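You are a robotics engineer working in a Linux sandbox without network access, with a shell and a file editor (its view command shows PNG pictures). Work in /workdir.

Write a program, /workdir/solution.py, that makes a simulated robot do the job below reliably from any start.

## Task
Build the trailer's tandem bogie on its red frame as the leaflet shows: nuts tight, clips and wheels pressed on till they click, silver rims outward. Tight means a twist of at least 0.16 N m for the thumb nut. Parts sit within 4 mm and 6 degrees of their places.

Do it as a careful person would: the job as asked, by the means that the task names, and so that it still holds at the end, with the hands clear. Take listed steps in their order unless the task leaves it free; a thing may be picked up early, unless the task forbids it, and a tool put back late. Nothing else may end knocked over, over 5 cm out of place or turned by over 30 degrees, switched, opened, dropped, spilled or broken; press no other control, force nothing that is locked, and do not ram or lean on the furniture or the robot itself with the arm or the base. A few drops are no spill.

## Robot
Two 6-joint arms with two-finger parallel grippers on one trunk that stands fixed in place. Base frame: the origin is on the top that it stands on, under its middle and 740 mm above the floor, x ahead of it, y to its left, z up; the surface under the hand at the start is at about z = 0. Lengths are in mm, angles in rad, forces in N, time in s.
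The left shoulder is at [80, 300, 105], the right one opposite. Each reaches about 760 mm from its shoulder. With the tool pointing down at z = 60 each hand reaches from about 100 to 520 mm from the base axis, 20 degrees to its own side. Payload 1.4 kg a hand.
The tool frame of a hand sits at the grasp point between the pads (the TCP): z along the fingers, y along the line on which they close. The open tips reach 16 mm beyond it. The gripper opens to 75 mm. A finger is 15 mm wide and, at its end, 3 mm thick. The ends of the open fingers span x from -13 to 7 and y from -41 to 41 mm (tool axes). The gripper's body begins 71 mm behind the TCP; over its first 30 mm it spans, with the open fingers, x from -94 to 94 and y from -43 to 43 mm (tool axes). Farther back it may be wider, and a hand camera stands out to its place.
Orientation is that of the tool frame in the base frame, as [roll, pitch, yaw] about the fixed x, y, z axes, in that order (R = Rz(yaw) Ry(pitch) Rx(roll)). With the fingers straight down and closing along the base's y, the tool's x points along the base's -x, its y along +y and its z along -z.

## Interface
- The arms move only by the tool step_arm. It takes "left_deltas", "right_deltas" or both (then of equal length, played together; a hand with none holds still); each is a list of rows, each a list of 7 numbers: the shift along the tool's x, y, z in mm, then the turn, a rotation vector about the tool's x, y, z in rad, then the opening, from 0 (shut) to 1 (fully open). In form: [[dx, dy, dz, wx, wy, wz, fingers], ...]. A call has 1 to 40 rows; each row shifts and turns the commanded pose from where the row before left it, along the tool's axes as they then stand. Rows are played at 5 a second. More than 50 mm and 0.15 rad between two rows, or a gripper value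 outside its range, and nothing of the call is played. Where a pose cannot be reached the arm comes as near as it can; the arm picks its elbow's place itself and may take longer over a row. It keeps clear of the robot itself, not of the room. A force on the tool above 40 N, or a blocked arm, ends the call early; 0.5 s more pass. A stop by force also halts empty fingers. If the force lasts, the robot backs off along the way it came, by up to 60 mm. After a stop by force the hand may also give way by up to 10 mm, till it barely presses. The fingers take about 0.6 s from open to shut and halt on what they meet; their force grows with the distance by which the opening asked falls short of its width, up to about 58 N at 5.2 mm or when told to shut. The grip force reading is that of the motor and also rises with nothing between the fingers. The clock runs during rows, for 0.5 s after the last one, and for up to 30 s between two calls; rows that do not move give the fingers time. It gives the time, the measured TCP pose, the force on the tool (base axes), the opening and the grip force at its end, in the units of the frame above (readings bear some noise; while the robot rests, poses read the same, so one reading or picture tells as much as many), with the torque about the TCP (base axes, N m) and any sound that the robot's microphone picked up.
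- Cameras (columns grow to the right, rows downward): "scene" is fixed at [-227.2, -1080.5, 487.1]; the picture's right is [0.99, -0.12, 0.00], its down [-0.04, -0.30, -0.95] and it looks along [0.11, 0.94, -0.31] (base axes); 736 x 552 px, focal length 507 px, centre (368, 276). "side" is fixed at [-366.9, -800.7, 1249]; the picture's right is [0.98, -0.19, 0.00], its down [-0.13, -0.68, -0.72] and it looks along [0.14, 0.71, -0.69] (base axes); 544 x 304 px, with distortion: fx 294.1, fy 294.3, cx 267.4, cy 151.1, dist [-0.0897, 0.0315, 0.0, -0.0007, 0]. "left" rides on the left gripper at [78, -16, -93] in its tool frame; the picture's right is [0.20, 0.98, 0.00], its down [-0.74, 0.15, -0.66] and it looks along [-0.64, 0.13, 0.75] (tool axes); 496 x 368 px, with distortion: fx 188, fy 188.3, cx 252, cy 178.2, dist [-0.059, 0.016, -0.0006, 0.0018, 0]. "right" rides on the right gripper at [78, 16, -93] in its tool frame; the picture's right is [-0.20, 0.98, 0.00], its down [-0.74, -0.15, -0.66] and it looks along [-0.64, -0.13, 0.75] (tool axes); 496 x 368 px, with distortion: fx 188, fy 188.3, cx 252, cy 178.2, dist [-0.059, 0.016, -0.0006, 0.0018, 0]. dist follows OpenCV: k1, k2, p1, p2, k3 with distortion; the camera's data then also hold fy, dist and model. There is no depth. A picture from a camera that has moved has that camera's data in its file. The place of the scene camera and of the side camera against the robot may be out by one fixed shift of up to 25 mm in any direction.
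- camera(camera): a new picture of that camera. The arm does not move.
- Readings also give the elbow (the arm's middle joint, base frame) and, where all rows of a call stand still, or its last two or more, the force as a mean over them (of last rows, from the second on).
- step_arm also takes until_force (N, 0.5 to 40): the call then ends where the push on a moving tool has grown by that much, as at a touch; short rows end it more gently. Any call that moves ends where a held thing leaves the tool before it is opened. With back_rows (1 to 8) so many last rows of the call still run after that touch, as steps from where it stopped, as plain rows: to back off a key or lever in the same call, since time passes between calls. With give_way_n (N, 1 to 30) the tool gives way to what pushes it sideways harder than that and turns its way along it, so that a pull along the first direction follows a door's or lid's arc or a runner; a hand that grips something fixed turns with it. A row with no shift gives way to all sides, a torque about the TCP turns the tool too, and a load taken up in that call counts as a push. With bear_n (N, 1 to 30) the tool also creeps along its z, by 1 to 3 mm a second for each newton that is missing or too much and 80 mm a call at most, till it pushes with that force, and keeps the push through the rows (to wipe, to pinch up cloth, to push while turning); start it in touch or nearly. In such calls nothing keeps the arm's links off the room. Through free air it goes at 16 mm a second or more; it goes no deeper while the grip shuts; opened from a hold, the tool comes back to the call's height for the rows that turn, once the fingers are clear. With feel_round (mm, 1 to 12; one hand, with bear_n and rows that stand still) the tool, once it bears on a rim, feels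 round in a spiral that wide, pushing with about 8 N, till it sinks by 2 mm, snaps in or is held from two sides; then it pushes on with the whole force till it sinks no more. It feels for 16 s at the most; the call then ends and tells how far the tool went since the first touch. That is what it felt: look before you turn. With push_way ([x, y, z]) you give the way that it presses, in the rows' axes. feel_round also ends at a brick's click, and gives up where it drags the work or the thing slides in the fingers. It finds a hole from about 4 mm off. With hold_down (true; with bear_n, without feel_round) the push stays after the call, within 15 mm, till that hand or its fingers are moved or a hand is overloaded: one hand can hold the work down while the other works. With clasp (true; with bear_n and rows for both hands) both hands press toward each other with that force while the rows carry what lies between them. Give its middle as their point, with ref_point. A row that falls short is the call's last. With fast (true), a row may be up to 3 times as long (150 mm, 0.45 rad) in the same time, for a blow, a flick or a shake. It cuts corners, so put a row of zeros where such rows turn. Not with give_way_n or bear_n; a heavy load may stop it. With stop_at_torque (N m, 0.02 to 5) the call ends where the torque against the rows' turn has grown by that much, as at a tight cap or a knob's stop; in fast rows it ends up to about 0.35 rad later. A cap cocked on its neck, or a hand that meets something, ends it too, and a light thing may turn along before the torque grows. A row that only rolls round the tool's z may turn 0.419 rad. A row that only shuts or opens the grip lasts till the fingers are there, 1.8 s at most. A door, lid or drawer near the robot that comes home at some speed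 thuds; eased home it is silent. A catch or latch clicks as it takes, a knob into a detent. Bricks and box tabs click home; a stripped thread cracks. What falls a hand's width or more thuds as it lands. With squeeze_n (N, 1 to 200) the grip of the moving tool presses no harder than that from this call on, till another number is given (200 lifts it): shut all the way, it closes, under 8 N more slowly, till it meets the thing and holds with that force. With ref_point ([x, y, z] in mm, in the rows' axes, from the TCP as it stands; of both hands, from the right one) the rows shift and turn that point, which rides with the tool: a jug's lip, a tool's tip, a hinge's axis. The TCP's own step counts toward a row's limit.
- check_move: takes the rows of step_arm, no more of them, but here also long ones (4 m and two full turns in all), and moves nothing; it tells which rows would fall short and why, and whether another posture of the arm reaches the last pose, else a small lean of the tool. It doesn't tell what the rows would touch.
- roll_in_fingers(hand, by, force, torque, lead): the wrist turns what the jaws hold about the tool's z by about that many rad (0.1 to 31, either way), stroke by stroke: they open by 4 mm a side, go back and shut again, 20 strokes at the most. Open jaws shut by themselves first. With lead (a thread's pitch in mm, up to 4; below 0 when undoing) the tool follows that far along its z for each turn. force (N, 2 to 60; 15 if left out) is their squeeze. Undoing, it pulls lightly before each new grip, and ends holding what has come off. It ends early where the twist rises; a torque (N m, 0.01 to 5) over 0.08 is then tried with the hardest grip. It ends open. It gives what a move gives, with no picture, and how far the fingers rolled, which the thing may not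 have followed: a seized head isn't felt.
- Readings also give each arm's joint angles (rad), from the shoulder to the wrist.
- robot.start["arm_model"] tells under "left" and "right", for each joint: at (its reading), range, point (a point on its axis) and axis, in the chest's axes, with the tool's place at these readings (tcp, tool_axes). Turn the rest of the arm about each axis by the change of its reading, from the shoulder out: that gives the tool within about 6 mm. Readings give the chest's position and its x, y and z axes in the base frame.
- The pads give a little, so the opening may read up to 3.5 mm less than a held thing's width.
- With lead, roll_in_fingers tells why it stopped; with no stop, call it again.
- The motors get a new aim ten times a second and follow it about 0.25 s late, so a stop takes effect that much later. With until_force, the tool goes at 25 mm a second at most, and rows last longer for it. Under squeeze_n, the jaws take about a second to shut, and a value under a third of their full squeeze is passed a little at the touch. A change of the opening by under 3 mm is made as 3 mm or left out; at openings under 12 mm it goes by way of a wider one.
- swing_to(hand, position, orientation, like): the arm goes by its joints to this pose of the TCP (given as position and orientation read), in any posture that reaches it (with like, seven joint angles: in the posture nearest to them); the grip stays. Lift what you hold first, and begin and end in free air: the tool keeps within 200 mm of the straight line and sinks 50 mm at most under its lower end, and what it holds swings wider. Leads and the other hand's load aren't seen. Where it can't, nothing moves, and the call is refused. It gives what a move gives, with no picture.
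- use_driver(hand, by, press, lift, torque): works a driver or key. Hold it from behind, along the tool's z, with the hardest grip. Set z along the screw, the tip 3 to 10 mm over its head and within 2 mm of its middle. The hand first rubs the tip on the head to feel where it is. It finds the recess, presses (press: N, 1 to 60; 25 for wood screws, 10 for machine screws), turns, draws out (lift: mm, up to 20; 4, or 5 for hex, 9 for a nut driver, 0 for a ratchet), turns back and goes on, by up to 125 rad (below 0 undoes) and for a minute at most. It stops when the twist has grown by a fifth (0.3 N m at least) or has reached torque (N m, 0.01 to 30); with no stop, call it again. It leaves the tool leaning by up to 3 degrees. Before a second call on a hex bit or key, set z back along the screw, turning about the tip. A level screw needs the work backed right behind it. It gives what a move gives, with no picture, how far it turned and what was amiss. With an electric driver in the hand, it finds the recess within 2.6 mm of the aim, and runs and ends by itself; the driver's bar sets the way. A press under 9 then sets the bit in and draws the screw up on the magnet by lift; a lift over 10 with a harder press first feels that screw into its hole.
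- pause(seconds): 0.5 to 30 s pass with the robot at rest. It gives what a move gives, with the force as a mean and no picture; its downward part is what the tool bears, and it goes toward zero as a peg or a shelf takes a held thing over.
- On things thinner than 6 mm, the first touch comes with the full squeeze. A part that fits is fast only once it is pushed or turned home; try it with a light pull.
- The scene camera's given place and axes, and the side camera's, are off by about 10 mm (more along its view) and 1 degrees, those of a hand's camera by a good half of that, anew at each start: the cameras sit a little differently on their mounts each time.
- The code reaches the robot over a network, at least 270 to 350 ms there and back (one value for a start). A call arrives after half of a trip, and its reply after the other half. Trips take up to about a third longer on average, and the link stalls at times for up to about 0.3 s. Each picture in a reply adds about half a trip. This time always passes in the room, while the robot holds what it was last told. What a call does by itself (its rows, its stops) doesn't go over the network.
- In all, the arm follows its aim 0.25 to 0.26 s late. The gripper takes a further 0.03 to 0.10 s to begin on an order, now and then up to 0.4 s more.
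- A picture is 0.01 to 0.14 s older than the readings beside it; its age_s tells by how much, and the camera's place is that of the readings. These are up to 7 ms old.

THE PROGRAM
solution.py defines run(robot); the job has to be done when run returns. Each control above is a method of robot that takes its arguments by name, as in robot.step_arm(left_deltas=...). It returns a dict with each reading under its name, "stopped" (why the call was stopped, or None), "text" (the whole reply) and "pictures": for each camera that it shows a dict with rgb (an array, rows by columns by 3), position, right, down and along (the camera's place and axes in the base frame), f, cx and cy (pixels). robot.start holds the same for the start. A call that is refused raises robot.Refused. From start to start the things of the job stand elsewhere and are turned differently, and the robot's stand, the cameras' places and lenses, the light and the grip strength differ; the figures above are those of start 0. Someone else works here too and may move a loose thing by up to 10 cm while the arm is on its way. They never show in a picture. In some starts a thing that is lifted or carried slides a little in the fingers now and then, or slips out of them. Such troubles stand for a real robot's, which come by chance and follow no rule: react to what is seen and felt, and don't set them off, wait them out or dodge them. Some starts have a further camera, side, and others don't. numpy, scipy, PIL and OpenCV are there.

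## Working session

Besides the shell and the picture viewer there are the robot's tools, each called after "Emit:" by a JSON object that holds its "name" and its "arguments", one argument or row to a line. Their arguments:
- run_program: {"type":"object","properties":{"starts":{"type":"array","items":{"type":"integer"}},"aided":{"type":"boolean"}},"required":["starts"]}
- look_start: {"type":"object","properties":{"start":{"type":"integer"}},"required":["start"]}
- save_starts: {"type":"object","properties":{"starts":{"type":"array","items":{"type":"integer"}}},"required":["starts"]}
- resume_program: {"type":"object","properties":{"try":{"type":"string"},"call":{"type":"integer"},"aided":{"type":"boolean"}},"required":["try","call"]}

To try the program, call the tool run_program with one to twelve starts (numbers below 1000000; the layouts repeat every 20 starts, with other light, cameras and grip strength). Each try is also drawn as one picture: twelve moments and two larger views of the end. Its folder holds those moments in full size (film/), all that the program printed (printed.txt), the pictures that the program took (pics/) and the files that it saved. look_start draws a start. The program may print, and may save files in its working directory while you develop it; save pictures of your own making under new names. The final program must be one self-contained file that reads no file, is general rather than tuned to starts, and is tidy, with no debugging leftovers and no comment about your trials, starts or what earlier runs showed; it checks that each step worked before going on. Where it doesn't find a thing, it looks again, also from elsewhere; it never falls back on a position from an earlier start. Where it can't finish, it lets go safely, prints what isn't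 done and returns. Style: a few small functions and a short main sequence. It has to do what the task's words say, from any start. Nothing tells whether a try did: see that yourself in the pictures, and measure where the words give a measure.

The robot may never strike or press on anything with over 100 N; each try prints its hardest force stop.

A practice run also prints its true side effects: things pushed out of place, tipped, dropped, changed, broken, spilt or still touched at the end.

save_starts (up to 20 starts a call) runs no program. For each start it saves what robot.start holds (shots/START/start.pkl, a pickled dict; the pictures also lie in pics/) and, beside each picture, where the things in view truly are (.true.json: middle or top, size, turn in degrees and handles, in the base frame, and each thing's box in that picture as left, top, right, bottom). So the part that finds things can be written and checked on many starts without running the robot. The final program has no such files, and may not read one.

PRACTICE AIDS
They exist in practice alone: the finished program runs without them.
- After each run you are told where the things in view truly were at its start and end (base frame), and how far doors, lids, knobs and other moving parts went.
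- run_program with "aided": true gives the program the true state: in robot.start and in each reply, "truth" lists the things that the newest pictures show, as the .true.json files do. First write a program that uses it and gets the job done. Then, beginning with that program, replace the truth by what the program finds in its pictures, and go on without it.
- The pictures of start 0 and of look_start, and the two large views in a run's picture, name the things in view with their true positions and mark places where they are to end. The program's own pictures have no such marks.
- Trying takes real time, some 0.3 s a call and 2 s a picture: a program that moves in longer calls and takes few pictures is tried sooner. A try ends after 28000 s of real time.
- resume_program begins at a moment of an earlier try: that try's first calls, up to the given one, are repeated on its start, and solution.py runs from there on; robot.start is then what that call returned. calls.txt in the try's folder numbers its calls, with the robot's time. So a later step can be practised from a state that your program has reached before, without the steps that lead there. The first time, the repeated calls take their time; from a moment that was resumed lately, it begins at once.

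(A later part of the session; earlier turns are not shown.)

Emit:
{"name": "run_program", "arguments": {
  "starts": [120,121,122,123,124,125,126,127,128,129]
}}

```text
start 120: the program ran to its end; ended at 2152 s after 1151 calls; force stops 0; side effects: none; picture: runs/056_start120/film.png
truly, at the start (base frame, mm): bogie frame middle [296.0, -6.0, 35.0], turned -89.0 degrees; leaf spring middle [484.0, 436.0, 11.0], turned 146.0 degrees; clamp washer middle [536.0, 302.0, 4.0], turned 71.0 degrees; leaf spring middle [263.0, 142.0, 11.0], turned 58.0 degrees; clamp washer middle [412.0, 546.0, 4.0], turned 48.0 degrees; axle middle [236.0, -311.0, 16.0], turned -2.0 degrees; axle middle [444.0, -175.0, 23.0], turned -95.0 degrees; thumb nut middle [477.0, 40.0, 6.0], turned -29.0 degrees; thumb nut middle [482.0, -54.0, 6.0], turned 23.0 degrees; trailer wheel middle [243.0, 324.0, 50.0], turned -96.0 degrees; trailer wheel middle [259.0, -117.0, 50.0], turned -105.0 degrees; trailer wheel middle [237.0, 267.0, 50.0], turned -96.0 degrees; trailer wheel middle [244.0, -173.0, 50.0], turned -105.0 degrees; axle clip middle [316.0, 315.0, 7.0], turned -34.0 degrees; axle clip middle [598.0, 330.0, 7.0], turned 138.0 degrees; axle clip middle [281.0, 453.0, 7.0], turned -55.0 degrees
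truly, at the end (base frame, mm): bogie frame middle [303.0, 29.0, 35.0], turned -100.0 degrees; leaf spring middle [298.0, -5.0, 51.0], turned 81.0 degrees; clamp washer middle [297.0, -4.0, 56.0], turned 66.0 degrees; leaf spring middle [309.0, 63.0, 51.0], turned 80.0 degrees; clamp washer middle [309.0, 62.0, 56.0], turned -78.0 degrees; axle middle [252.0, 39.0, 57.0], turned 81.0 degrees; axle middle [355.0, 22.0, 57.0], turned -99.0 degrees; thumb nut middle [309.0, 63.0, 65.0], turned -45.0 degrees; thumb nut middle [298.0, -4.0, 65.0], turned -61.0 degrees; trailer wheel middle [365.0, 94.0, 57.0], turned -9.0 degrees; trailer wheel middle [241.0, -32.0, 57.0], turned 170.0 degrees; trailer wheel middle [264.0, 110.0, 57.0], turned -9.0 degrees; trailer wheel middle [344.0, -49.0, 57.0], turned 171.0 degrees; axle clip middle [360.0, 54.0, 60.0], turned 80.0 degrees; axle clip middle [350.0, -13.0, 60.0], turned 83.0 degrees; model toolbox middle [235.0, -438.0, 16.0], turned -90.0 degrees
Step 9 didn't work: the washer isn't where it was
Step 18 didn't work: stopped in row 7 (right hand): the held thing left the tool; the commanded pose is now the measured one
Step 19 didn't work: the grip on the axle is wrong
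The bogie is built.

start 121: the program ran to its end; ended at 2173 s after 1168 calls; force stops 0; side effects: none; picture: runs/056_start121/film.png
truly, at the start (base frame, mm): bogie frame middle [370.0, -70.0, 35.0], turned -90.0 degrees; leaf spring middle [473.0, 390.0, 15.0], turned 124.0 degrees; leaf spring middle [553.0, 197.0, 14.0], turned 96.0 degrees; clamp washer middle [620.0, 272.0, 4.0], turned 4.0 degrees; axle middle [395.0, -352.0, 23.0], turned -103.0 degrees; axle middle [445.0, -212.0, 16.0], turned 12.0 degrees; thumb nut middle [510.0, 277.0, 6.0], turned 27.0 degrees; thumb nut middle [400.0, 233.0, 6.0], turned -106.0 degrees; trailer wheel middle [307.0, 204.0, 50.0], turned -77.0 degrees; trailer wheel middle [301.0, -313.0, 50.0], turned -113.0 degrees; trailer wheel middle [319.0, 147.0, 50.0], turned -77.0 degrees; trailer wheel middle [279.0, -366.0, 50.0], turned -113.0 degrees; axle clip middle [277.0, 320.0, 7.0], turned 113.0 degrees; spring rest middle [439.0, 313.0, 12.0], turned -91.0 degrees; axle rest middle [418.0, -357.0, 13.0], turned -103.0 degrees; wheel cradle middle [290.0, -339.0, 11.0], turned -113.0 degrees
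truly, at the end (base frame, mm): bogie frame middle [370.0, -70.0, 35.0], turned -90.0 degrees; leaf spring middle [370.0, -36.0, 51.0], turned 90.0 degrees; clamp washer middle [371.0, -104.0, 56.0], turned 60.0 degrees; leaf spring middle [370.0, -104.0, 51.0], turned 90.0 degrees; clamp washer middle [370.0, -36.0, 56.0], turned -34.0 degrees; axle middle [317.0, -72.0, 57.0], turned 90.0 degrees; axle middle [421.0, -71.0, 57.0], turned 90.0 degrees; thumb nut middle [370.0, -36.0, 65.0], turned -64.0 degrees; thumb nut middle [370.0, -104.0, 65.0], turned -137.0 degrees; trailer wheel middle [422.0, 1.0, 57.0], turned 3.0 degrees; trailer wheel middle [317.0, -144.0, 57.0], turned 1.0 degrees; trailer wheel middle [318.0, 0.0, 57.0], turned 180.0 degrees; trailer wheel middle [421.0, -143.0, 57.0], turned 179.0 degrees; axle clip middle [318.0, -104.0, 60.0], turned -90.0 degrees; axle clip middle [422.0, -104.0, 60.0], turned -89.0 degrees; model fire extinguisher middle [290.0, -485.0, 22.0], turned -90.0 degrees
Step 13 didn't work: the thumb nut isn't where it was
The bogie is built.

start 122: the program ran to its end; ended at 2639 s after 1477 calls; force stops 0; side effects: none; picture: runs/056_start122/film.png
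truly, at the start (base frame, mm): bogie frame middle [191.0, -101.0, 35.0], turned 16.0 degrees; leaf spring middle [228.0, 308.0, 11.0], turned -19.0 degrees; clamp washer middle [318.0, 317.0, 4.0], turned 103.0 degrees; leaf spring middle [548.0, 223.0, 11.0], turned 125.0 degrees; clamp washer middle [358.0, 182.0, 4.0], turned -116.0 degrees; axle middle [362.0, -305.0, 23.0], turned -100.0 degrees; axle middle [357.0, -108.0, 16.0], turned 78.0 degrees; thumb nut middle [420.0, -134.0, 6.0], turned 89.0 degrees; trailer wheel middle [173.0, 142.0, 50.0], turned -64.0 degrees; trailer wheel middle [238.0, -292.0, 50.0], turned -115.0 degrees; trailer wheel middle [198.0, 90.0, 50.0], turned -64.0 degrees; trailer wheel middle [214.0, -345.0, 50.0], turned -115.0 degrees; axle clip middle [420.0, 19.0, 7.0], turned -99.0 degrees; axle clip middle [465.0, 264.0, 7.0], turned -171.0 degrees; axle clip middle [374.0, 89.0, 7.0], turned -29.0 degrees; axle rest middle [386.0, -309.0, 13.0], turned -100.0 degrees
truly, at the end (base frame, mm): bogie frame middle [191.0, -101.0, 35.0], turned 16.0 degrees; leaf spring middle [158.0, -110.0, 51.0], turned -164.0 degrees; clamp washer middle [157.0, -110.0, 56.0], turned 109.0 degrees; leaf spring middle [223.0, -92.0, 51.0], turned 16.0 degrees; clamp washer middle [223.0, -93.0, 56.0], turned 169.0 degrees; axle middle [206.0, -151.0, 57.0], turned 15.0 degrees; axle middle [178.0, -50.0, 57.0], turned 16.0 degrees; thumb nut middle [223.0, -92.0, 65.0], turned 109.0 degrees; thumb nut middle [158.0, -110.0, 65.0], turned -24.0 degrees; trailer wheel middle [109.0, -70.0, 57.0], turned 106.0 degrees; trailer wheel middle [248.0, -31.0, 57.0], turned 107.0 degrees; trailer wheel middle [137.0, -170.0, 57.0], turned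 105.0 degrees; trailer wheel middle [276.0, -132.0, 57.0], turned -75.0 degrees; axle clip middle [237.0, -142.0, 60.0], turned -164.0 degrees; axle clip middle [144.0, -60.0, 60.0], turned -165.0 degrees; axle clip middle [209.0, -42.0, 60.0], turned 15.0 degrees
Step 11 didn't work: the thumb nut has moved
Step 12 didn't work: the thumb nut isn't where it was
Step 26 didn't work: the clip isn't fast
Step 38 didn't work: the arm fell short
The bogie is built.

start 123: the program ran to its end; ended at 2365 s after 1279 calls; force stops 0; side effects: none; picture: runs/056_start123/film.png
truly, at the start (base frame, mm): bogie frame middle [362.0, -78.0, 35.0], turned -87.0 degrees; leaf spring middle [528.0, 354.0, 11.0], turned 107.0 degrees; clamp washer middle [474.0, 18.0, 4.0], turned -28.0 degrees; leaf spring middle [392.0, 384.0, 11.0], turned 127.0 degrees; clamp washer middle [523.0, -15.0, 4.0], turned 42.0 degrees; axle middle [553.0, -423.0, 16.0], turned 46.0 degrees; axle middle [370.0, -215.0, 16.0], turned 3.0 degrees; thumb nut middle [231.0, 183.0, 6.0], turned -34.0 degrees; trailer wheel middle [366.0, 183.0, 50.0], turned -95.0 degrees; trailer wheel middle [230.0, -287.0, 50.0], turned -79.0 degrees; trailer wheel middle [361.0, 125.0, 50.0], turned -95.0 degrees; trailer wheel middle [240.0, -344.0, 50.0], turned -79.0 degrees; axle clip middle [424.0, 18.0, 7.0], turned -177.0 degrees; axle clip middle [559.0, 281.0, 7.0], turned -99.0 degrees; spring rest middle [411.0, 312.0, 12.0], turned -98.0 degrees; axle rest middle [475.0, -295.0, 13.0], turned -90.0 degrees
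truly, at the end (base frame, mm): bogie frame middle [362.0, -78.0, 35.0], turned -87.0 degrees; leaf spring middle [361.0, -44.0, 51.0], turned 94.0 degrees; clamp washer middle [363.0, -112.0, 56.0], turned -176.0 degrees; leaf spring middle [363.0, -112.0, 51.0], turned 93.0 degrees; axle middle [413.0, -76.0, 57.0], turned 92.0 degrees; thumb nut middle [363.0, -112.0, 65.0], turned 111.0 degrees; thumb nut middle [360.0, -44.0, 65.0], turned -129.0 degrees; trailer wheel middle [411.0, -5.0, 57.0], turned -178.0 degrees; trailer wheel middle [312.0, -155.0, 57.0], turned -179.0 degrees; trailer wheel middle [307.0, -11.0, 57.0], turned 3.0 degrees; trailer wheel middle [416.0, -148.0, 57.0], turned 4.0 degrees; axle clip middle [415.0, -110.0, 60.0], turned -88.0 degrees; axle clip middle [412.0, -41.0, 60.0], turned -87.0 degrees; model fire extinguisher middle [290.0, -485.0, 22.0], turned -90.0 degrees; model toolbox middle [285.0, -538.0, 16.0], turned -90.0 degrees; wheel cradle middle [235.0, -316.0, 11.0], turned -79.0 degrees
Step 7 didn't work: the washer has moved
Step 16 didn't work: the axle has moved
Step 17 didn't work: the axle isn't where it was
Step 18 didn't work: the grip on the axle is wrong
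The bogie is built.

start 124: the program ran to its end; ended at 2216 s after 1200 calls; force stops 0; side effects: none; picture: runs/056_start124/film.png
truly, at the start (base frame, mm): bogie frame middle [309.0, -134.0, 35.0], turned 117.0 degrees; leaf spring middle [483.0, 320.0, 11.0], turned -140.0 degrees; clamp washer middle [321.0, 66.0, 4.0], turned 52.0 degrees; leaf spring middle [537.0, 173.0, 11.0], turned -176.0 degrees; clamp washer middle [337.0, 452.0, 4.0], turned 106.0 degrees; axle middle [214.0, -403.0, 16.0], turned 147.0 degrees; axle middle [497.0, -299.0, 23.0], turned -90.0 degrees; thumb nut middle [310.0, 381.0, 6.0], turned 35.0 degrees; thumb nut middle [391.0, 99.0, 6.0], turned 164.0 degrees; trailer wheel middle [239.0, 214.0, 50.0], turned -91.0 degrees; trailer wheel middle [350.0, -277.0, 50.0], turned -91.0 degrees; trailer wheel middle [239.0, 156.0, 50.0], turned -91.0 degrees; trailer wheel middle [349.0, -335.0, 50.0], turned -91.0 degrees; axle clip middle [246.0, -2.0, 7.0], turned 97.0 degrees; axle clip middle [524.0, 3.0, 7.0], turned 153.0 degrees; axle clip middle [320.0, 316.0, 7.0], turned -53.0 degrees
truly, at the end (base frame, mm): bogie frame middle [305.0, -116.0, 35.0], turned 115.0 degrees; leaf spring middle [320.0, -146.0, 51.0], turned 116.0 degrees; clamp washer middle [320.0, -146.0, 56.0], turned 2.0 degrees; leaf spring middle [291.0, -85.0, 51.0], turned -65.0 degrees; clamp washer middle [291.0, -85.0, 56.0], turned 157.0 degrees; axle middle [351.0, -92.0, 57.0], turned 116.0 degrees; axle middle [258.0, -137.0, 57.0], turned 116.0 degrees; thumb nut middle [291.0, -85.0, 65.0], turned 167.0 degrees; thumb nut middle [320.0, -147.0, 65.0], turned 16.0 degrees; trailer wheel middle [226.0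, -72.0, 57.0], turned 26.0 degrees; trailer wheel middle [383.0, -157.0, 57.0], turned -155.0 degrees; trailer wheel middle [320.0, -27.0, 57.0], turned -154.0 degrees; trailer wheel middle [289.0, -202.0, 57.0], turned -155.0 degrees; axle clip middle [367.0, -124.0, 60.0], turned 115.0 degrees; axle clip middle [244.0, -107.0, 60.0], turned -67.0 degrees; axle clip middle [338.0, -63.0, 60.0], turned -65.0 degrees
The bogie is built.

start 125: the program ran to its end; ended at 3158 s after 1657 calls; force stops 0; side effects: none; picture: runs/056_start125/film.png
truly, at the start (base frame, mm): bogie frame middle [401.0, 66.0, 35.0], turned -82.0 degrees; leaf spring middle [404.0, 571.0, 11.0], turned -178.0 degrees; leaf spring middle [253.0, 555.0, 7.0], turned 174.0 degrees; clamp washer middle [519.0, 197.0, 4.0], turned -149.0 degrees; axle middle [508.0, -227.0, 16.0], turned -174.0 degrees; axle middle [308.0, -56.0, 16.0], turned 170.0 degrees; thumb nut middle [425.0, 180.0, 6.0], turned 129.0 degrees; thumb nut middle [141.0, 218.0, 6.0], turned 106.0 degrees; trailer wheel middle [318.0, 289.0, 50.0], turned -95.0 degrees; trailer wheel middle [278.0, -145.0, 50.0], turned -121.0 degrees; trailer wheel middle [313.0, 231.0, 50.0], turned -95.0 degrees; trailer wheel middle [249.0, -195.0, 50.0], turned -121.0 degrees; axle clip middle [367.0, 422.0, 7.0], turned -153.0 degrees; axle clip middle [406.0, 257.0, 7.0], turned 47.0 degrees; peg board middle [480.0, 295.0, 8.0], turned -90.0 degrees; wheel cradle middle [315.0, 260.0, 11.0], turned -95.0 degrees
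truly, at the end (base frame, mm): bogie frame middle [401.0, 66.0, 35.0], turned -82.0 degrees; leaf spring middle [396.0, 100.0, 51.0], turned 98.0 degrees; clamp washer middle [405.0, 33.0, 56.0], turned -142.0 degrees; leaf spring middle [405.0, 32.0, 51.0], turned 98.0 degrees; clamp washer middle [396.0, 101.0, 56.0], turned 180.0 degrees; axle middle [349.0, 61.0, 57.0], turned -83.0 degrees; axle middle [452.0, 75.0, 57.0], turned 98.0 degrees; thumb nut middle [396.0, 100.0, 65.0], turned 175.0 degrees; thumb nut middle [406.0, 32.0, 65.0], turned -145.0 degrees; trailer wheel middle [442.0, 146.0, 57.0], turned 15.0 degrees; trailer wheel middle [358.0, -11.0, 57.0], turned 7.0 degrees; trailer wheel middle [339.0, 132.0, 57.0], turned 13.0 degrees; trailer wheel middle [462.0, 4.0, 57.0], turned 8.0 degrees; axle clip middle [354.0, 25.0, 60.0], turned 99.0 degrees; axle clip middle [457.0, 39.0, 60.0], turned -82.0 degrees; tail lamp middle [292.0, -450.0, 20.0], turned -90.0 degrees
Step 5 didn't work: the leaf spring has moved
Step 6 didn't work: the leaf spring isn't where it was
Step 27 didn't work: a pose is out of reach
Step 33 didn't work: the clip isn't fast
Step 34 didn't work: the clip isn't where it was
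Step 35 didn't work: no clip is to be seen
Step 49 didn't work: the frame may have moved
The bogie is built.

start 126: the program ran to its end; ended at 7025 s after 3007 calls; force stops 0; side effects: none; picture: runs/056_start126/film.png
truly, at the start (base frame, mm): bogie frame middle [241.0, -81.0, 35.0], turned 119.0 degrees; leaf spring middle [639.0, 328.0, 15.0], turned 83.0 degrees; clamp washer middle [441.0, 5.0, 4.0], turned -55.0 degrees; leaf spring middle [463.0, 96.0, 20.0], turned -48.0 degrees; clamp washer middle [602.0, 224.0, 4.0], turned 79.0 degrees; axle middle [435.0, -324.0, 23.0], turned -101.0 degrees; axle middle [482.0, -333.0, 23.0], turned -101.0 degrees; thumb nut middle [403.0, 323.0, 6.0], turned 139.0 degrees; thumb nut middle [277.0, 71.0, 6.0], turned -49.0 degrees; trailer wheel middle [280.0, 207.0, 50.0], turned -64.0 degrees; trailer wheel middle [264.0, -287.0, 50.0], turned -91.0 degrees; trailer wheel middle [305.0, 155.0, 50.0], turned -64.0 degrees; trailer wheel middle [263.0, -345.0, 50.0], turned -91.0 degrees; axle clip middle [348.0, 393.0, 7.0], turned -159.0 degrees; axle clip middle [396.0, 69.0, 7.0], turned 102.0 degrees; axle clip middle [370.0, -243.0, 7.0], turned -114.0 degrees
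truly, at the end (base frame, mm): bogie frame middle [369.0, -117.0, 35.0], turned -68.0 degrees; leaf spring middle [357.0, -85.0, 51.0], turned 112.0 degrees; leaf spring middle [382.0, -148.0, 51.0], turned -69.0 degrees; axle middle [322.0, -137.0, 57.0], turned -69.0 degrees; axle middle [418.0, -99.0, 57.0], turned -69.0 degrees; thumb nut middle [357.0, -85.0, 65.0], turned -42.0 degrees; thumb nut middle [382.0, -148.0, 65.0], turned -88.0 degrees; trailer wheel middle [393.0, -31.0, 57.0], turned -166.0 degrees; trailer wheel middle [444.0, -166.0, 57.0], turned 18.0 degrees; trailer wheel middle [296.0, -70.0, 57.0], turned 21.0 degrees; trailer wheel middle [348.0, -204.0, 57.0], turned -155.0 degrees; axle clip middle [406.0, -65.0, 60.0], turned 112.0 degrees; axle clip middle [333.0, -167.0, 60.0], turned 111.0 degrees; axle clip middle [430.0, -130.0, 60.0], turned 111.0 degrees; axle clip middle [309.0, -104.0, 62.0], turned -67.0 degrees; model fire extinguisher middle [290.0, -485.0, 22.0], turned -90.0 degrees
7 (left hand): the held thing left the tool; the commanded pose is now the measured one
Step 6 didn't work: the fingers met something
Step 7 didn't work: the fingers met something
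Step 8 didn't work: the fingers met something
Step 9 didn't work: the fingers met something
Step 10 didn't work: the fingers met something
Step 11 didn't work: the fingers met something
Step 12 didn't work: the fingers met something
Step 13 didn't work: the fingers met something
Step 14 didn't work: the fingers met something
Step 15 didn't work: the fingers met something
Step 16 didn't work: the fingers met something
Step 23 didn't work: the washer isn't where it was
Step 24 didn't work: the washer isn't where it was
Step 25 didn't work: the washer isn't where it was
Step 26 didn't work: the washer isn't where it was
Step 27 didn't work: the washer isn't where it was
Step 28 didn't work: the washer isn't where it was
Step 29 didn't work: the washer isn't where it was
Step 30 didn't work: the washer isn't where it was
Step 31 didn't work: the washer isn't where it was
Step 32 didn't work: the washer isn't where it was
Step 33 didn't work: the washer isn't where it was
Step 34 didn't work: the washer isn't where it was
Step 35 didn't work: the washer isn't where it was
Step 36 didn't work: the washer isn't where it was
Step 37 didn't work: the washer isn't where it was
Step 38 didn't work: the washer isn't where it was
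Step 39 didn't work: the washer isn't where it was
Step 40 didn't work: the washer isn't where it was
Step 41 didn't work: the washer isn't where it was
Step 42 didn't work: the washer isn't where it was
Step 43 didn't work: the washer isn't where it was
Step 44 didn't work: the washer isn't where it was
Step 45 didn't work: the washer isn't where it was
Step 46 didn't work: the washer isn't where it was
Step 47 didn't work: the washer isn't where it was
Step 48 didn't work: no washer is to be seen
Step 49 didn't work: the hand is held up
Step 50 didn't work: the hand is held up
Step 51 didn't work: the hand is held up
Step 52 didn't work: the hand is held up
Step 53 didn't work: the hand is held up
Step 54 didn't work: the hand is held up
Step 55 didn't work: stopped in row 4 (right hand): the held thing left the tool; the commanded pose is now the measured one
Step 56 didn't work: the frame may have moved
Step 61 didn't work: the thumb nut isn't where it was
Step 74 didn't work: the clip isn't fast
Step 85 didn't work: the fingers met something
The bogie is built.

start 127: the program ran to its end; ended at 2168 s after 1230 calls; force stops 0; side effects: none; picture: runs/056_start127/film.png
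truly, at the start (base frame, mm): bogie frame middle [277.0, -17.0, 35.0], turned -93.0 degrees; leaf spring middle [377.0, 275.0, 26.0], turned 22.0 degrees; leaf spring middle [376.0, 441.0, 11.0], turned -105.0 degrees; clamp washer middle [581.0, 263.0, 4.0], turned 19.0 degrees; axle middle [384.0, -119.0, 16.0], turned 179.0 degrees; axle middle [271.0, -308.0, 16.0], turned -146.0 degrees; thumb nut middle [462.0, 54.0, 6.0], turned -147.0 degrees; trailer wheel middle [262.0, 249.0, 50.0], turned -82.0 degrees; trailer wheel middle [163.0, -136.0, 50.0], turned -104.0 degrees; trailer wheel middle [270.0, 192.0, 50.0], turned -82.0 degrees; trailer wheel middle [149.0, -192.0, 50.0], turned -104.0 degrees; axle clip middle [530.0, 306.0, 7.0], turned -157.0 degrees; axle clip middle [485.0, 154.0, 7.0], turned 147.0 degrees; axle clip middle [454.0, 353.0, 7.0], turned -52.0 degrees; spring rest middle [389.0, 327.0, 12.0], turned -94.0 degrees; axle rest middle [425.0, -245.0, 13.0], turned -90.0 degrees
truly, at the end (base frame, mm): bogie frame middle [293.0, -20.0, 35.0], turned -94.0 degrees; leaf spring middle [291.0, -54.0, 51.0], turned 86.0 degrees; clamp washer middle [295.0, 14.0, 56.0], turned 60.0 degrees; leaf spring middle [295.0, 14.0, 51.0], turned -93.0 degrees; clamp washer middle [291.0, -53.0, 56.0], turned -37.0 degrees; axle middle [241.0, -15.0, 57.0], turned -93.0 degrees; axle middle [345.0, -21.0, 57.0], turned -93.0 degrees; thumb nut middle [290.0, -54.0, 65.0], turned -145.0 degrees; thumb nut middle [295.0, 14.0, 65.0], turned 24.0 degrees; trailer wheel middle [349.0, 50.0, 57.0], turned 176.0 degrees; trailer wheel middle [341.0, -93.0, 57.0], turned -3.0 degrees; trailer wheel middle [245.0, 57.0, 57.0], turned 176.0 degrees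; trailer wheel middle [237.0, -87.0, 57.0], turned -3.0 degrees; axle clip middle [343.0, -57.0, 60.0], turned 86.0 degrees; axle clip middle [239.0, -51.0, 60.0], turned 85.0 degrees; model toolbox middle [235.0, -488.0, 16.0], turned -90.0 degrees
Step 28 didn't work: the fingers met something
Step 31 didn't work: the fingers met something
The bogie is built.

start 128: the program ran to its end; ended at 2511 s after 1346 calls; force stops 0; side effects: none; picture: runs/056_start128/film.png
truly, at the start (base frame, mm): bogie frame middle [453.0, -30.0, 35.0], turned -4.0 degrees; leaf spring middle [434.0, 440.0, 11.0], turned 113.0 degrees; leaf spring middle [325.0, 386.0, 11.0], turned -169.0 degrees; axle middle [142.0, -73.0, 16.0], turned 158.0 degrees; axle middle [405.0, -302.0, 23.0], turned -99.0 degrees; thumb nut middle [620.0, 244.0, 6.0], turned -79.0 degrees; thumb nut middle [501.0, 237.0, 16.0], turned -126.0 degrees; trailer wheel middle [321.0, 226.0, 50.0], turned -91.0 degrees; trailer wheel middle [217.0, -251.0, 50.0], turned -57.0 degrees; trailer wheel middle [321.0, 168.0, 50.0], turned -91.0 degrees; trailer wheel middle [248.0, -299.0, 50.0], turned -57.0 degrees; axle clip middle [401.0, 226.0, 7.0], turned 93.0 degrees; axle clip middle [421.0, -201.0, 7.0], turned 146.0 degrees; axle clip middle [450.0, 228.0, 17.0], turned 127.0 degrees; axle rest middle [381.0, -298.0, 13.0], turned -99.0 degrees; spring rest middle [430.0, 350.0, 12.0], turned -90.0 degrees
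truly, at the end (base frame, mm): bogie frame middle [417.0, -31.0, 35.0], turned -4.0 degrees; leaf spring middle [451.0, -33.0, 51.0], turned -5.0 degrees; clamp washer middle [383.0, -29.0, 56.0], turned 154.0 degrees; leaf spring middle [384.0, -28.0, 51.0], turned 176.0 degrees; clamp washer middle [451.0, -33.0, 56.0], turned 170.0 degrees; axle middle [416.0, -83.0, 57.0], turned 176.0 degrees; axle middle [422.0, 21.0, 57.0], turned -5.0 degrees; thumb nut middle [451.0, -33.0, 65.0], turned -7.0 degrees; thumb nut middle [384.0, -28.0, 65.0], turned 69.0 degrees; trailer wheel middle [494.0, 15.0, 57.0], turned 85.0 degrees; trailer wheel middle [344.0, -77.0, 57.0], turned 86.0 degrees; trailer wheel middle [351.0, 27.0, 57.0], turned 85.0 degrees; trailer wheel middle [488.0, -88.0, 57.0], turned 86.0 degrees; axle clip middle [456.0, 19.0, 60.0], turned -5.0 degrees; axle clip middle [447.0, -85.0, 60.0], turned -4.0 degrees; axle clip middle [380.0, -80.0, 60.0], turned 177.0 degrees
Step 22 didn't work: the clip isn't fast
The bogie is built.

start 129: the program ran to its end; ended at 2068 s after 1140 calls; force stops 0; side effects: none; picture: runs/056_start129/film.png
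truly, at the start (base frame, mm): bogie frame middle [254.0, -120.0, 35.0], turned 80.0 degrees; leaf spring middle [287.0, 301.0, 11.0], turned -105.0 degrees; clamp washer middle [530.0, -97.0, 4.0], turned 117.0 degrees; leaf spring middle [546.0, 118.0, 7.0], turned 170.0 degrees; clamp washer middle [406.0, 183.0, 4.0], turned 145.0 degrees; axle middle [432.0, -283.0, 23.0], turned -69.0 degrees; axle middle [477.0, -266.0, 23.0], turned -69.0 degrees; thumb nut middle [565.0, 229.0, 6.0], turned -138.0 degrees; trailer wheel middle [284.0, 194.0, 50.0], turned -107.0 degrees; trailer wheel middle [294.0, -292.0, 50.0], turned -87.0 degrees; trailer wheel middle [268.0, 139.0, 50.0], turned -107.0 degrees; trailer wheel middle [297.0, -350.0, 50.0], turned -87.0 degrees; axle clip middle [468.0, 213.0, 17.0], turned 47.0 degrees; axle clip middle [359.0, 54.0, 7.0], turned 114.0 degrees; axle clip middle [408.0, 224.0, 7.0], turned 154.0 degrees; axle clip middle [511.0, -17.0, 7.0], turned -96.0 degrees
truly, at the end (base frame, mm): bogie frame middle [254.0, -120.0, 35.0], turned 80.0 degrees; leaf spring middle [260.0, -87.0, 51.0], turned -99.0 degrees; clamp washer middle [249.0, -153.0, 56.0], turned 69.0 degrees; leaf spring middle [249.0, -154.0, 51.0], turned 80.0 degrees; clamp washer middle [260.0, -87.0, 56.0], turned -64.0 degrees; axle middle [305.0, -131.0, 57.0], turned 81.0 degrees; axle middle [202.0, -114.0, 57.0], turned -99.0 degrees; thumb nut middle [249.0, -154.0, 65.0], turned -38.0 degrees; thumb nut middle [260.0, -87.0, 65.0], turned 158.0 degrees; trailer wheel middle [317.0, -60.0, 57.0], turned 171.0 degrees; trailer wheel middle [191.0, -185.0, 57.0], turned 171.0 degrees; trailer wheel middle [214.0, -43.0, 57.0], turned -9.0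 degrees; trailer wheel middle [293.0, -202.0, 57.0], turned -9.0 degrees; axle clip middle [311.0, -96.0, 60.0], turned -100.0 degrees; axle clip middle [300.0, -163.0, 60.0], turned -100.0 degrees; model fire extinguisher middle [290.0, -485.0, 22.0], turned -90.0 degrees
The bogie is built.
```

```bash
cd /workdir; head -8 runs/056_start126/printed.txt; ls runs/056_start126 runs/056_start126/film; ls runs/056_start126/pics | wc -l; head -5 runs/056_start126/calls.txt; cat dev/sheet.py
```

```text
Step 5 didn't work: stopped in row 7 (left hand): the held thing left the tool; the commanded pose is now the measured one
Step 6 didn't work: the fingers met something
Step 7 didn't work: the fingers met something
Step 8 didn't work: the fingers met something
Step 9 didn't work: the fingers met something
Step 10 didn't work: the fingers met something
Step 11 didn't work: the fingers met something
Step 12 didn't work: the fingers met something
runs/056_start126:
calls.txt
film
film.png
pics
printed.txt
solution.py

runs/056_start126/film:
00_0s.png
01_79s.png
02_307s.png
03_617s.png
04_1179s.png
05_1655s.png
06_2510s.png
07_3453s.png
08_4260s.png
09_4975s.png
10_6123s.png
11_7025s.png
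1592
1 4.7 s step_arm
2 6.1 s pause
3 7.1 s swing_to
4 9.5 s step_arm
5 9.8 s camera
import sys,glob,re,cv2,numpy as np,os
run=sys.argv[1]; a,b=int(sys.argv[2]),int(sys.argv[3]); step=int(sys.argv[4]) if len(sys.argv)>4 else 1
cols=int(os.environ.get('C',5)); sc=float(os.environ.get('S',.62))
fs=sorted((int(os.path.basename(f).split('_')[0]),f) for f in glob.glob(f'/workdir/runs/{run}/pics/*.png'))
fs=[(k,f) for k,f in fs if a<=k<=b][::step][:40]
ims=[]
for k,f in fs:
    im=cv2.resize(cv2.imread(f),(int(496*sc),int(368*sc)),interpolation=cv2.INTER_AREA)
    cv2.putText(im,os.path.basename(f)[:-4],(3,14),0,.5,(0,255,255),2); ims.append(im)
while len(ims)%cols: ims.append(ims[0]*0)
cv2.imwrite('/workdir/dev/v.png',np.vstack([np.hstack(ims[i:i+cols]) for i in range(0,len(ims),cols)]))
print(len(fs))
```

View /workdir/runs/056_start126/film.png

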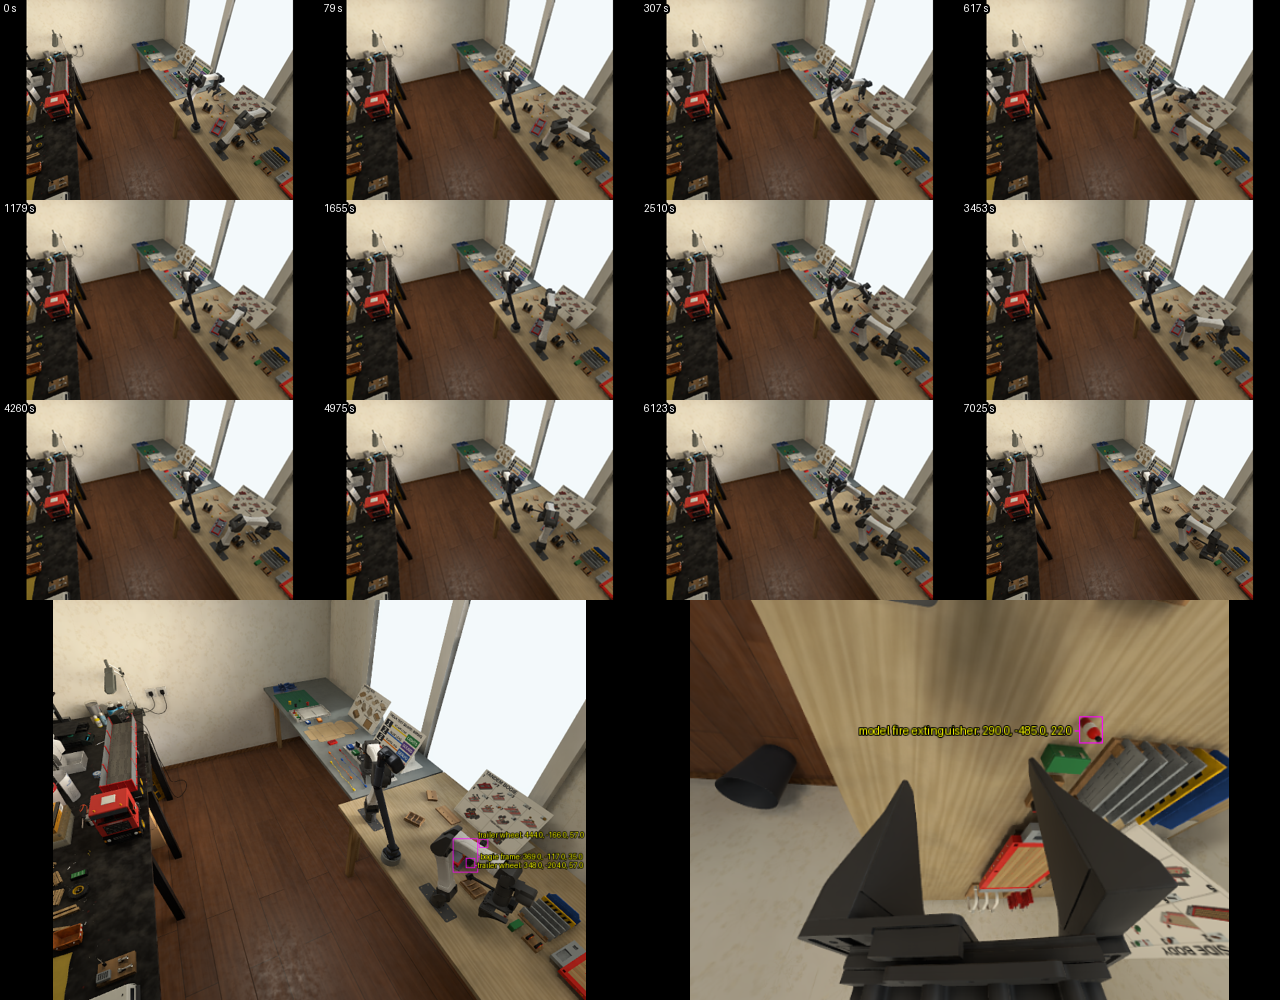

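```bash
cd /workdir/dev; awk '{print}' ../runs/056_start126/calls.txt | sed -n '1,3p;200p;400p;600p;800p;1000p;1200p;1400p;1600p;1800p;2000p;2200p;2400p'; ls ../runs/056_start126/pics | sed -n '1,6p'; C=6 S=.52 python sheet.py 056_start126 80 330 2; cp v.png v1.png
```

```text
1 4.7 s step_arm
2 6.1 s pause
3 7.1 s swing_to
200 424.6 s step_arm
400 832.8 s step_arm
600 1349.8 s step_arm
800 1905.5 s step_arm
1000 2475.2 s pause
1200 3006.4 s step_arm
1400 3560.5 s camera
1600 4087.0 s camera
1800 4635.8 s camera
2000 5141.5 s step_arm
2200 5618.6 s step_arm
2400 6017.7 s step_arm
000_left.json
000_left.png
000_right.json
000_right.png
000_scene.json
000_scene.png
20
```

View /workdir/dev/v1.png

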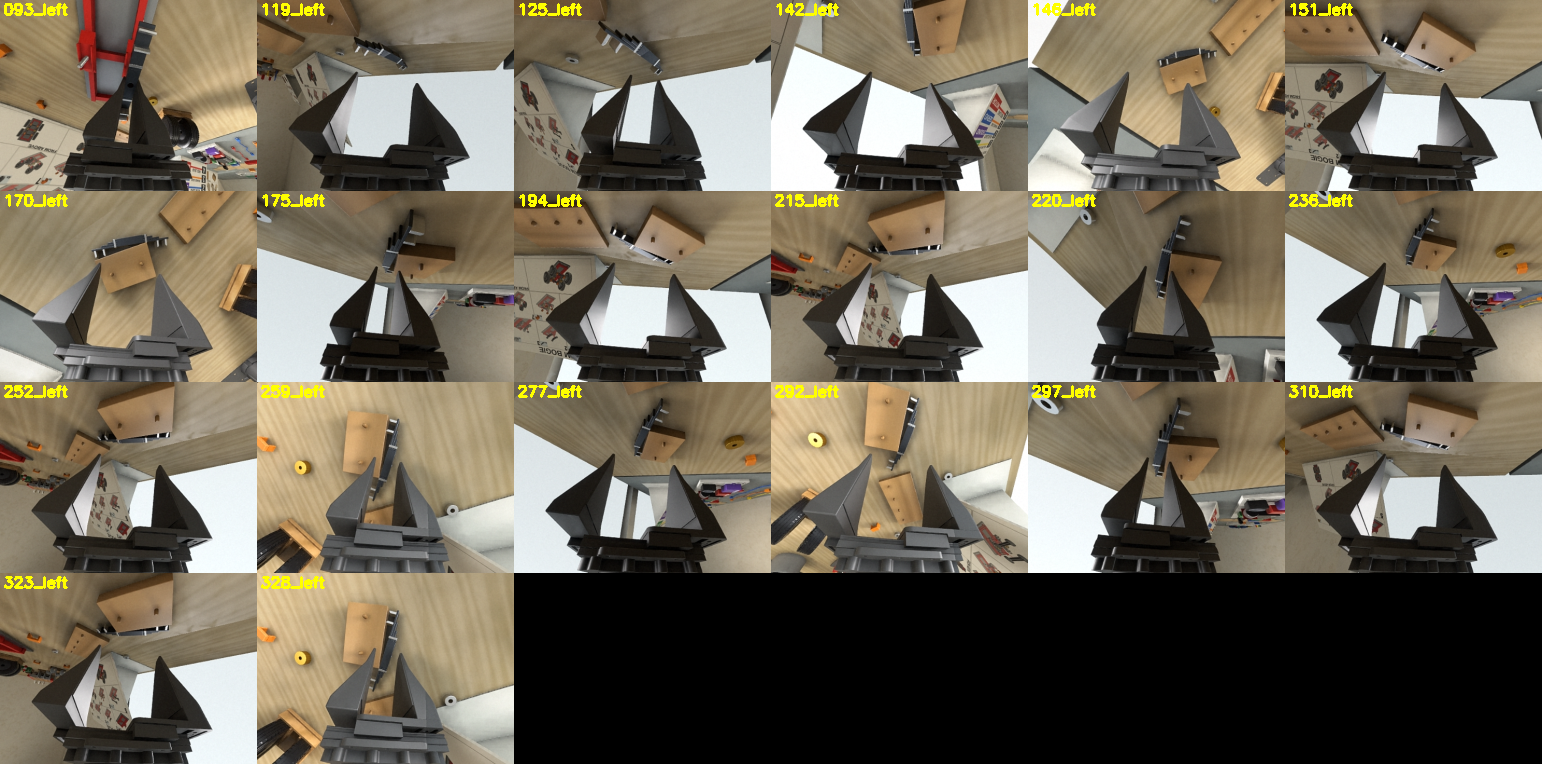

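```bash
cd /workdir/dev; C=6 S=.52 python sheet.py 056_start126 330 720 3; cp v.png v1.png;  C=6 S=.52 python sheet.py 056_start126 720 1800 14; cp v.png v2.png
```

```text
35
32
```

View /workdir/dev/v1.png

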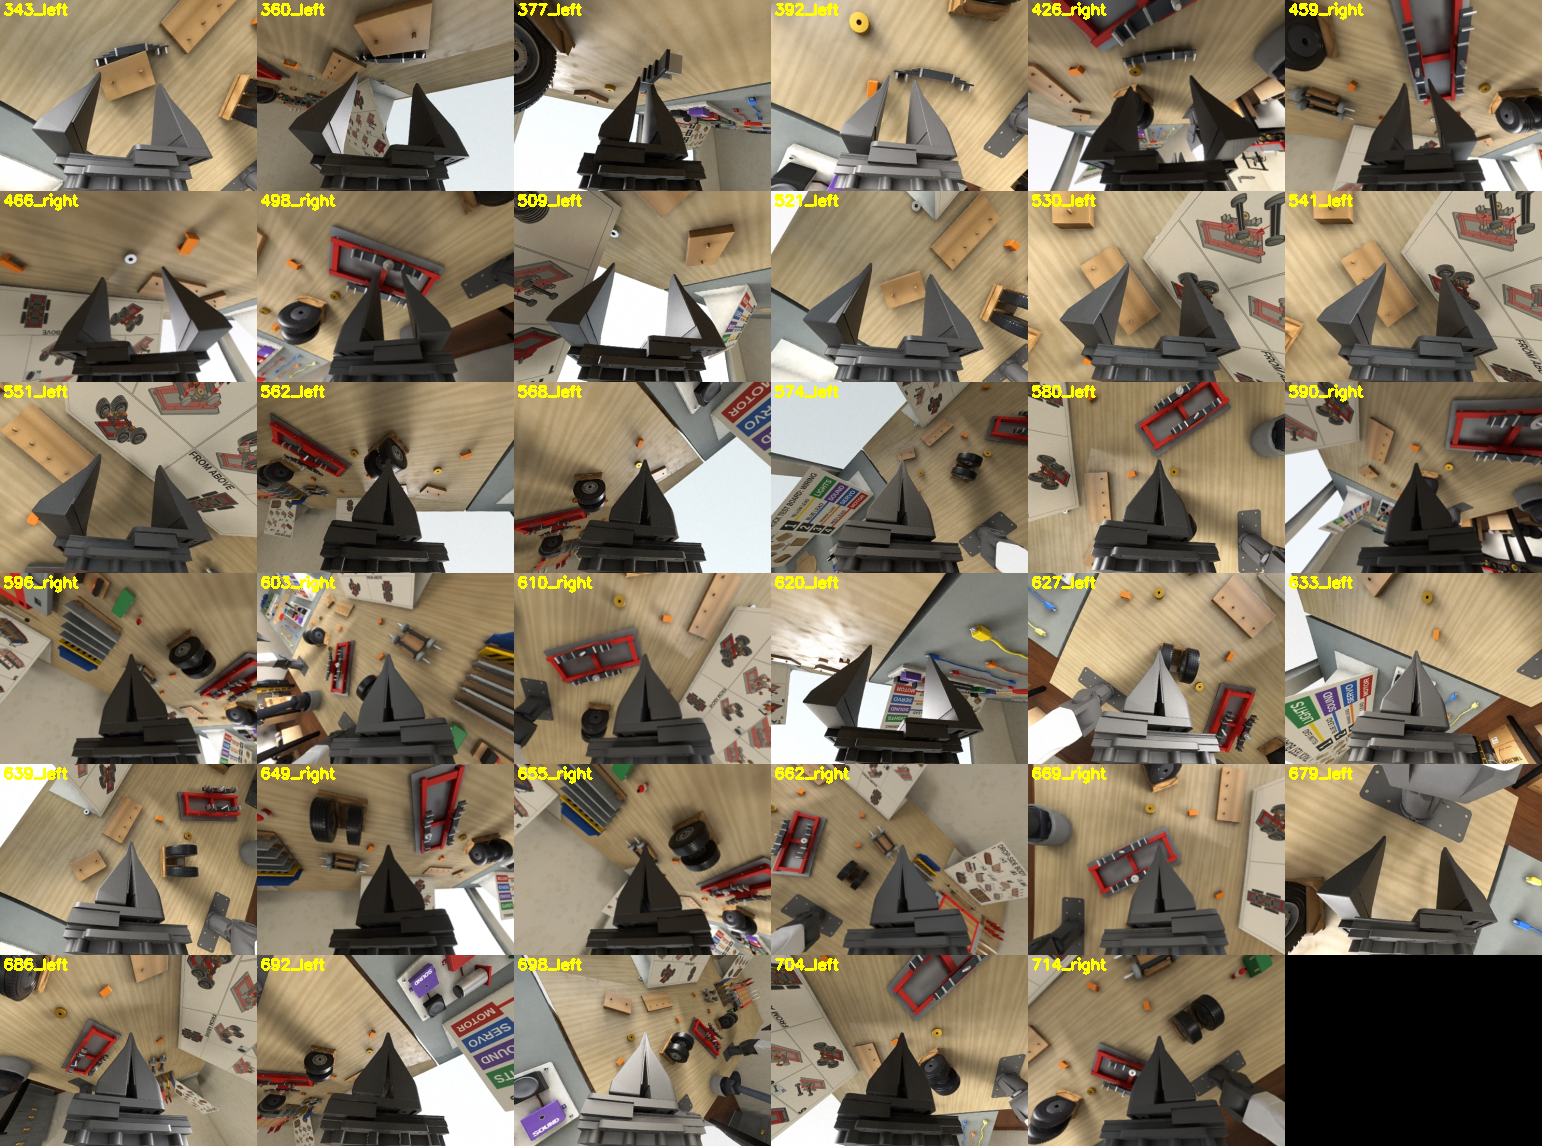

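```bash
cd /workdir/dev; C=3 S=1 python sheet.py 056_start126 500 532 1; cp v.png v1.png; cat rebuild.py; cat ../src/h_bench.py
```

```text
9
from st import *
import json,os
def files(run,a,b):
    fs=sorted((int(os.path.basename(f).split('_')[0]),f) for f in glob.glob(f'/workdir/runs/{run}/pics/*.png'))
    return [(k,f) for k,f in fs if a<=k<=b and k>0]
def mkview(b,f,opening):
    d=json.load(open(f[:-4]+'.json')); d['rgb']=cv2.imread(f)[...,::-1].copy()
    arm=b.arms['right' in f]; C=np.eye(4); C[:3,:3]=np.array([d['right'],d['down'],d['along']]).T; C[:3,3]=d['position']
    u,_,vt=np.linalg.svd(C[:3,:3]); C[:3,:3]=u@vt
    T=C@inv(Mechanism(arm.side).mount); arm.pan=None
    arm.read,arm.q=arm.read_joints({arm.side+'_position':place(T),arm.side+'_orientation':Rotation.from_matrix(T[:3,:3]).as_euler('xyz')})
    return View(arm,d,arm.q,opening)
def surveyed(run):
    f=f'/workdir/runs/{run}/s51.pkl'
    b=state('048_start63',0)
    if os.path.exists(f): return load_state(f,None)
    views=[mkview(b,g,[75,75,75,37.5][k%11] if k%11<4 else 0) for k,(_,g) in enumerate(files(run,0,999)[:22])]
    b.take_in(views); Saver(open(f,'wb')).dump(b); return b
# ---------------------------------------------------------------- what is known of the table

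SURVEY = np.array([[20, -20, 110, 80, -5, -10], [45, 25, 65, 75, 0, -80], [45, -15, 115, 80, 30, -110],
                   [-20, -30, 120, 65, 0, -80], [-35, -5, 95, 80, 0, -85], [-25, 5, 90, 75, -10, 65],
                   [-40, -15, 85, 80, -45, 90], [-45, 5, 105, 80, -55, 100], [-15, 15, 90, 70, -45, 90],
                   [25, 0, 110, 55, -35, 100], [35, 20, 75, 75, -10, 100]]) * DEG
PARK = np.array([-70, -20, 112, 80, 0, 0]) * DEG


def mirrored(arm, q):
    """The right arm's joint angles as they are for this arm."""
    return q * [-arm.sign, 1, 1, 1, -arm.sign, -arm.sign]


def retire(arm):
    """Parks an arm that is high over the table."""
    with suppress(Trouble):
        arm.follow(mirrored(arm, np.array([SURVEY[0], PARK])))


def shaken(by):
    """The survey's joint angles, changed at random by up to some degrees."""
    return SURVEY + RNG.uniform(-by, by, SURVEY.shape) * [1, 0, 0, 0, 0, 1] * DEG


def survey(arm, angles):
    """Pictures of the arm's half of the table, the first three with open fingers."""
    views = []
    arm.wake()
    for k, q in enumerate(angles):
        arm.fingers = WIDEST * (1 if k < 3 else .5 if k < 4 else 0)
        with suppress(Trouble):
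            arm.follow([mirrored(arm, q)])
        views.append(arm.look())
    retire(arm)
    return views


class Bench:
    """The arms, the frame, the parts and the heights of everything else."""

    def __init__(self, robot):
        self.arms = Arm(robot, "left"), Arm(robot, "right")
        self.parts, self.homes, self.shunned, self.mistaken, self.suspects = [], [], [], [], []
        self.frame = self.terrain = self.busy = self.last_seen = None
        self.step, self.frame_sought, self.standard, self.margin = 0, -2, SURE, 6

    def look_over(self):
        retire(self.arms[1])
        self.take_in([view for arm in self.arms for view in survey(arm, shaken(4 * (self.step > 1)))])

    def take_in(self, views):
        """Calibrates the arms by the frame, then better by the parts as well, and finds everything."""
        for arm in self.arms:
            measure_fingers(arm, [view for view in views if view.arm is arm])
        marks = [(FRAME, find_frame(views))]
        self.frame = calibrate(self.arms, views, marks, (doubts(20, 4), doubts(6, 1), doubts(0, 0)))[0]
        self.take_stock(views, (AXLE, SPRING, CLIP, NUT))
        marks = self.things(*[part for part in self.parts if part.kind is WHEEL or part.quality < SURE])
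        self.frame = calibrate(self.arms, views, marks, (doubts(3, 1), doubts(0, 0)))[0]
        self.take_stock(views, 2 * (WHEEL, AXLE, SPRING, CLIP, NUT, WASHER))
        self.terrain = carve(views)
        self.forget(self.things())
        open_up(self.terrain)
        cradles = [(CRADLE, lying(*wheel.pose[:2, 3], heading(wheel.pose[:, 2]))) for wheel in self.loose(WHEEL)]
        self.terrain = np.maximum(self.terrain, stamp(cradles))
        for part in self.parts:  #D
            log("found", part.kind.name, show(part.pose), round(part.quality, 2), round(part.silver, 2))  #D

    def take_stock(self, views, kinds):
        """Finds the cradled wheels, and then the parts of some kinds."""
        self.parts = []
        for pair in find_parts(PAIR, views, self.things(), 2):
            middle = shift(CRADLE_FLOOR * Z) @ levelled(PAIR, pair.pose)
            self.parts += [Part(WHEEL, middle @ shift(z * Z), pair.quality + .1) for z in CRADLED]
            log("pair", show(pair.pose), round(pair.quality, 2))  #D
        for kind in kinds:
            self.search(kind, views)

    def forget(self, things):
        """Takes known things and their shadows out of the terrain."""
        for shape, T in things:
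            shadow = widened(stamp([(shape, T)]), 20 if shape is WHEEL.shape else 14 if shape is FRAME else 7)
            self.terrain[(shadow > 0) & np.isin(self.terrain, LEVELS)] = 0

    def trim(self):
        """Gives up a little of the margin that tall things have in the terrain."""
        if self.margin:
            self.terrain = np.where(self.terrain > 40, cv2.erode(self.terrain, np.ones((5, 5))), self.terrain)
            self.margin -= 2

    def things(self, *but):
        carried = [arm.part for arm in self.arms] + list(but)
        return [(FRAME, self.frame)] + [(part.kind.shape, part.pose) for part in self.parts if part not in carried]

    def room(self, *but):
        return Room(self.terrain, self.things(*but))

    def near(self, point, but=None):
        """The known things that may hide something near a point."""
        return [(shape, T) for shape, T in self.things(but) if length(place(T) - point) < shape.radius + 90]

    def bogie(self):
        """The frame with the parts that are known to sit on it."""
        return Assembly([(FRAME, SAME)] + [(p.kind.shape, p.kind.seats[p.seat]) for p in self.parts if p.checked])

    def unfinished(self):
        return [kind for kind in KINDS if sum(p.kind is kind and p.checked for p in self.parts) < len(kind.seats)]

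    def loose(self, kind):
        return [part for part in self.parts if part.kind is kind and part.seat is None]

    def free_seats(self, kind):
        return [k for k in range(len(kind.seats)) if not any(p.kind is kind and p.seat == k for p in self.parts)]

    def seat_under(self, part):
        """The free seat that a loose part lies on, if any."""
        kind, bounds = part.kind, (9, 9, 32) if part.kind is WHEEL else 20
        offsets = place(inv(self.frame @ kind.seats) @ part.pose)
        return next((k for k in self.free_seats(kind) if length(offsets[k] / bounds) < 1), None)

    def search(self, kind, views, fallen=False):
        """Adds as many of the missing parts of a kind as the views show; surer ones oust doubtful ones.

        A fallen part may lie on the bogie, or be back where it was taken from."""
        doubtful = [part for part in self.parts if part.quality < SURE]
        wanted = len(kind.seats) - sum(part.kind is kind and part not in doubtful for part in self.parts)
        perches = [(FRAME, self.frame)] if fallen else []
        found = find_parts(kind, views, self.things(*doubtful) + self.mistaken, wanted, perches) if wanted else []
        if fallen:
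            seats = [] if self.loose(kind) else self.frame @ kind.seats[self.free_seats(kind)]
            found += self.look_at(kind, [*seats, *(T for other, T in self.homes if other is kind)], views)
        for part in found:
            part.pose = turned_to(kind, part.pose, Z)
        kept = distinct(found + doubtful, [], 0)
        spare = [part for part in kept if part.kind is kind][wanted:]
        self.parts = [part for part in self.parts if part not in doubtful]
        self.parts += [part for part in kept if part not in spare]
        for part in self.loose(WHEEL):
            if not part.silver:
                turn_silver_up(part, views, self.near(place(part.pose), part))

    def look_at(self, kind, poses, views):
        """The parts of a kind that are in about these poses."""
        found = []
        for T in poses:
            seeing = views_of(place(T), views, [], 6)
            found += [refit(Part(kind, T), seeing, self.near(place(T)))] if len(seeing) > 1 else []
            log("likely", kind.name, show(T), len(seeing), [(show(p.pose), round(p.quality, 2)) for p in found[-1:]])  #D
            found = [part for part in found if part.quality > SURE and part.pose[2, 3] > T[2, 3] - 8]
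        return distinct(found, [(part.kind.shape, part.pose) for part in self.parts if part.kind is kind], 0)

    def nearest_arm(self, point):
        return min(self.arms, key=lambda arm: length(place(arm.base) - point))

    def use(self, arm):
        """Parks the other arm."""
        if arm is self.busy:
            return
        if self.busy:
            room = self.room()
            self.busy.rise(room)
            self.busy.follow(self.busy.route(room, mirrored(self.busy, PARK)))
        if arm:
            arm.wake()
        self.busy = arm

    def put(self, part, seat, fast):
        part.seat, part.pose, part.tries, part.fast = seat, self.frame @ part.kind.seats[seat], 0, fast

    def move_frame(self, T):
        self.frame = T
        for part in self.parts:
            if part.seat is not None:
                part.pose = T @ part.kind.seats[part.seat]
```

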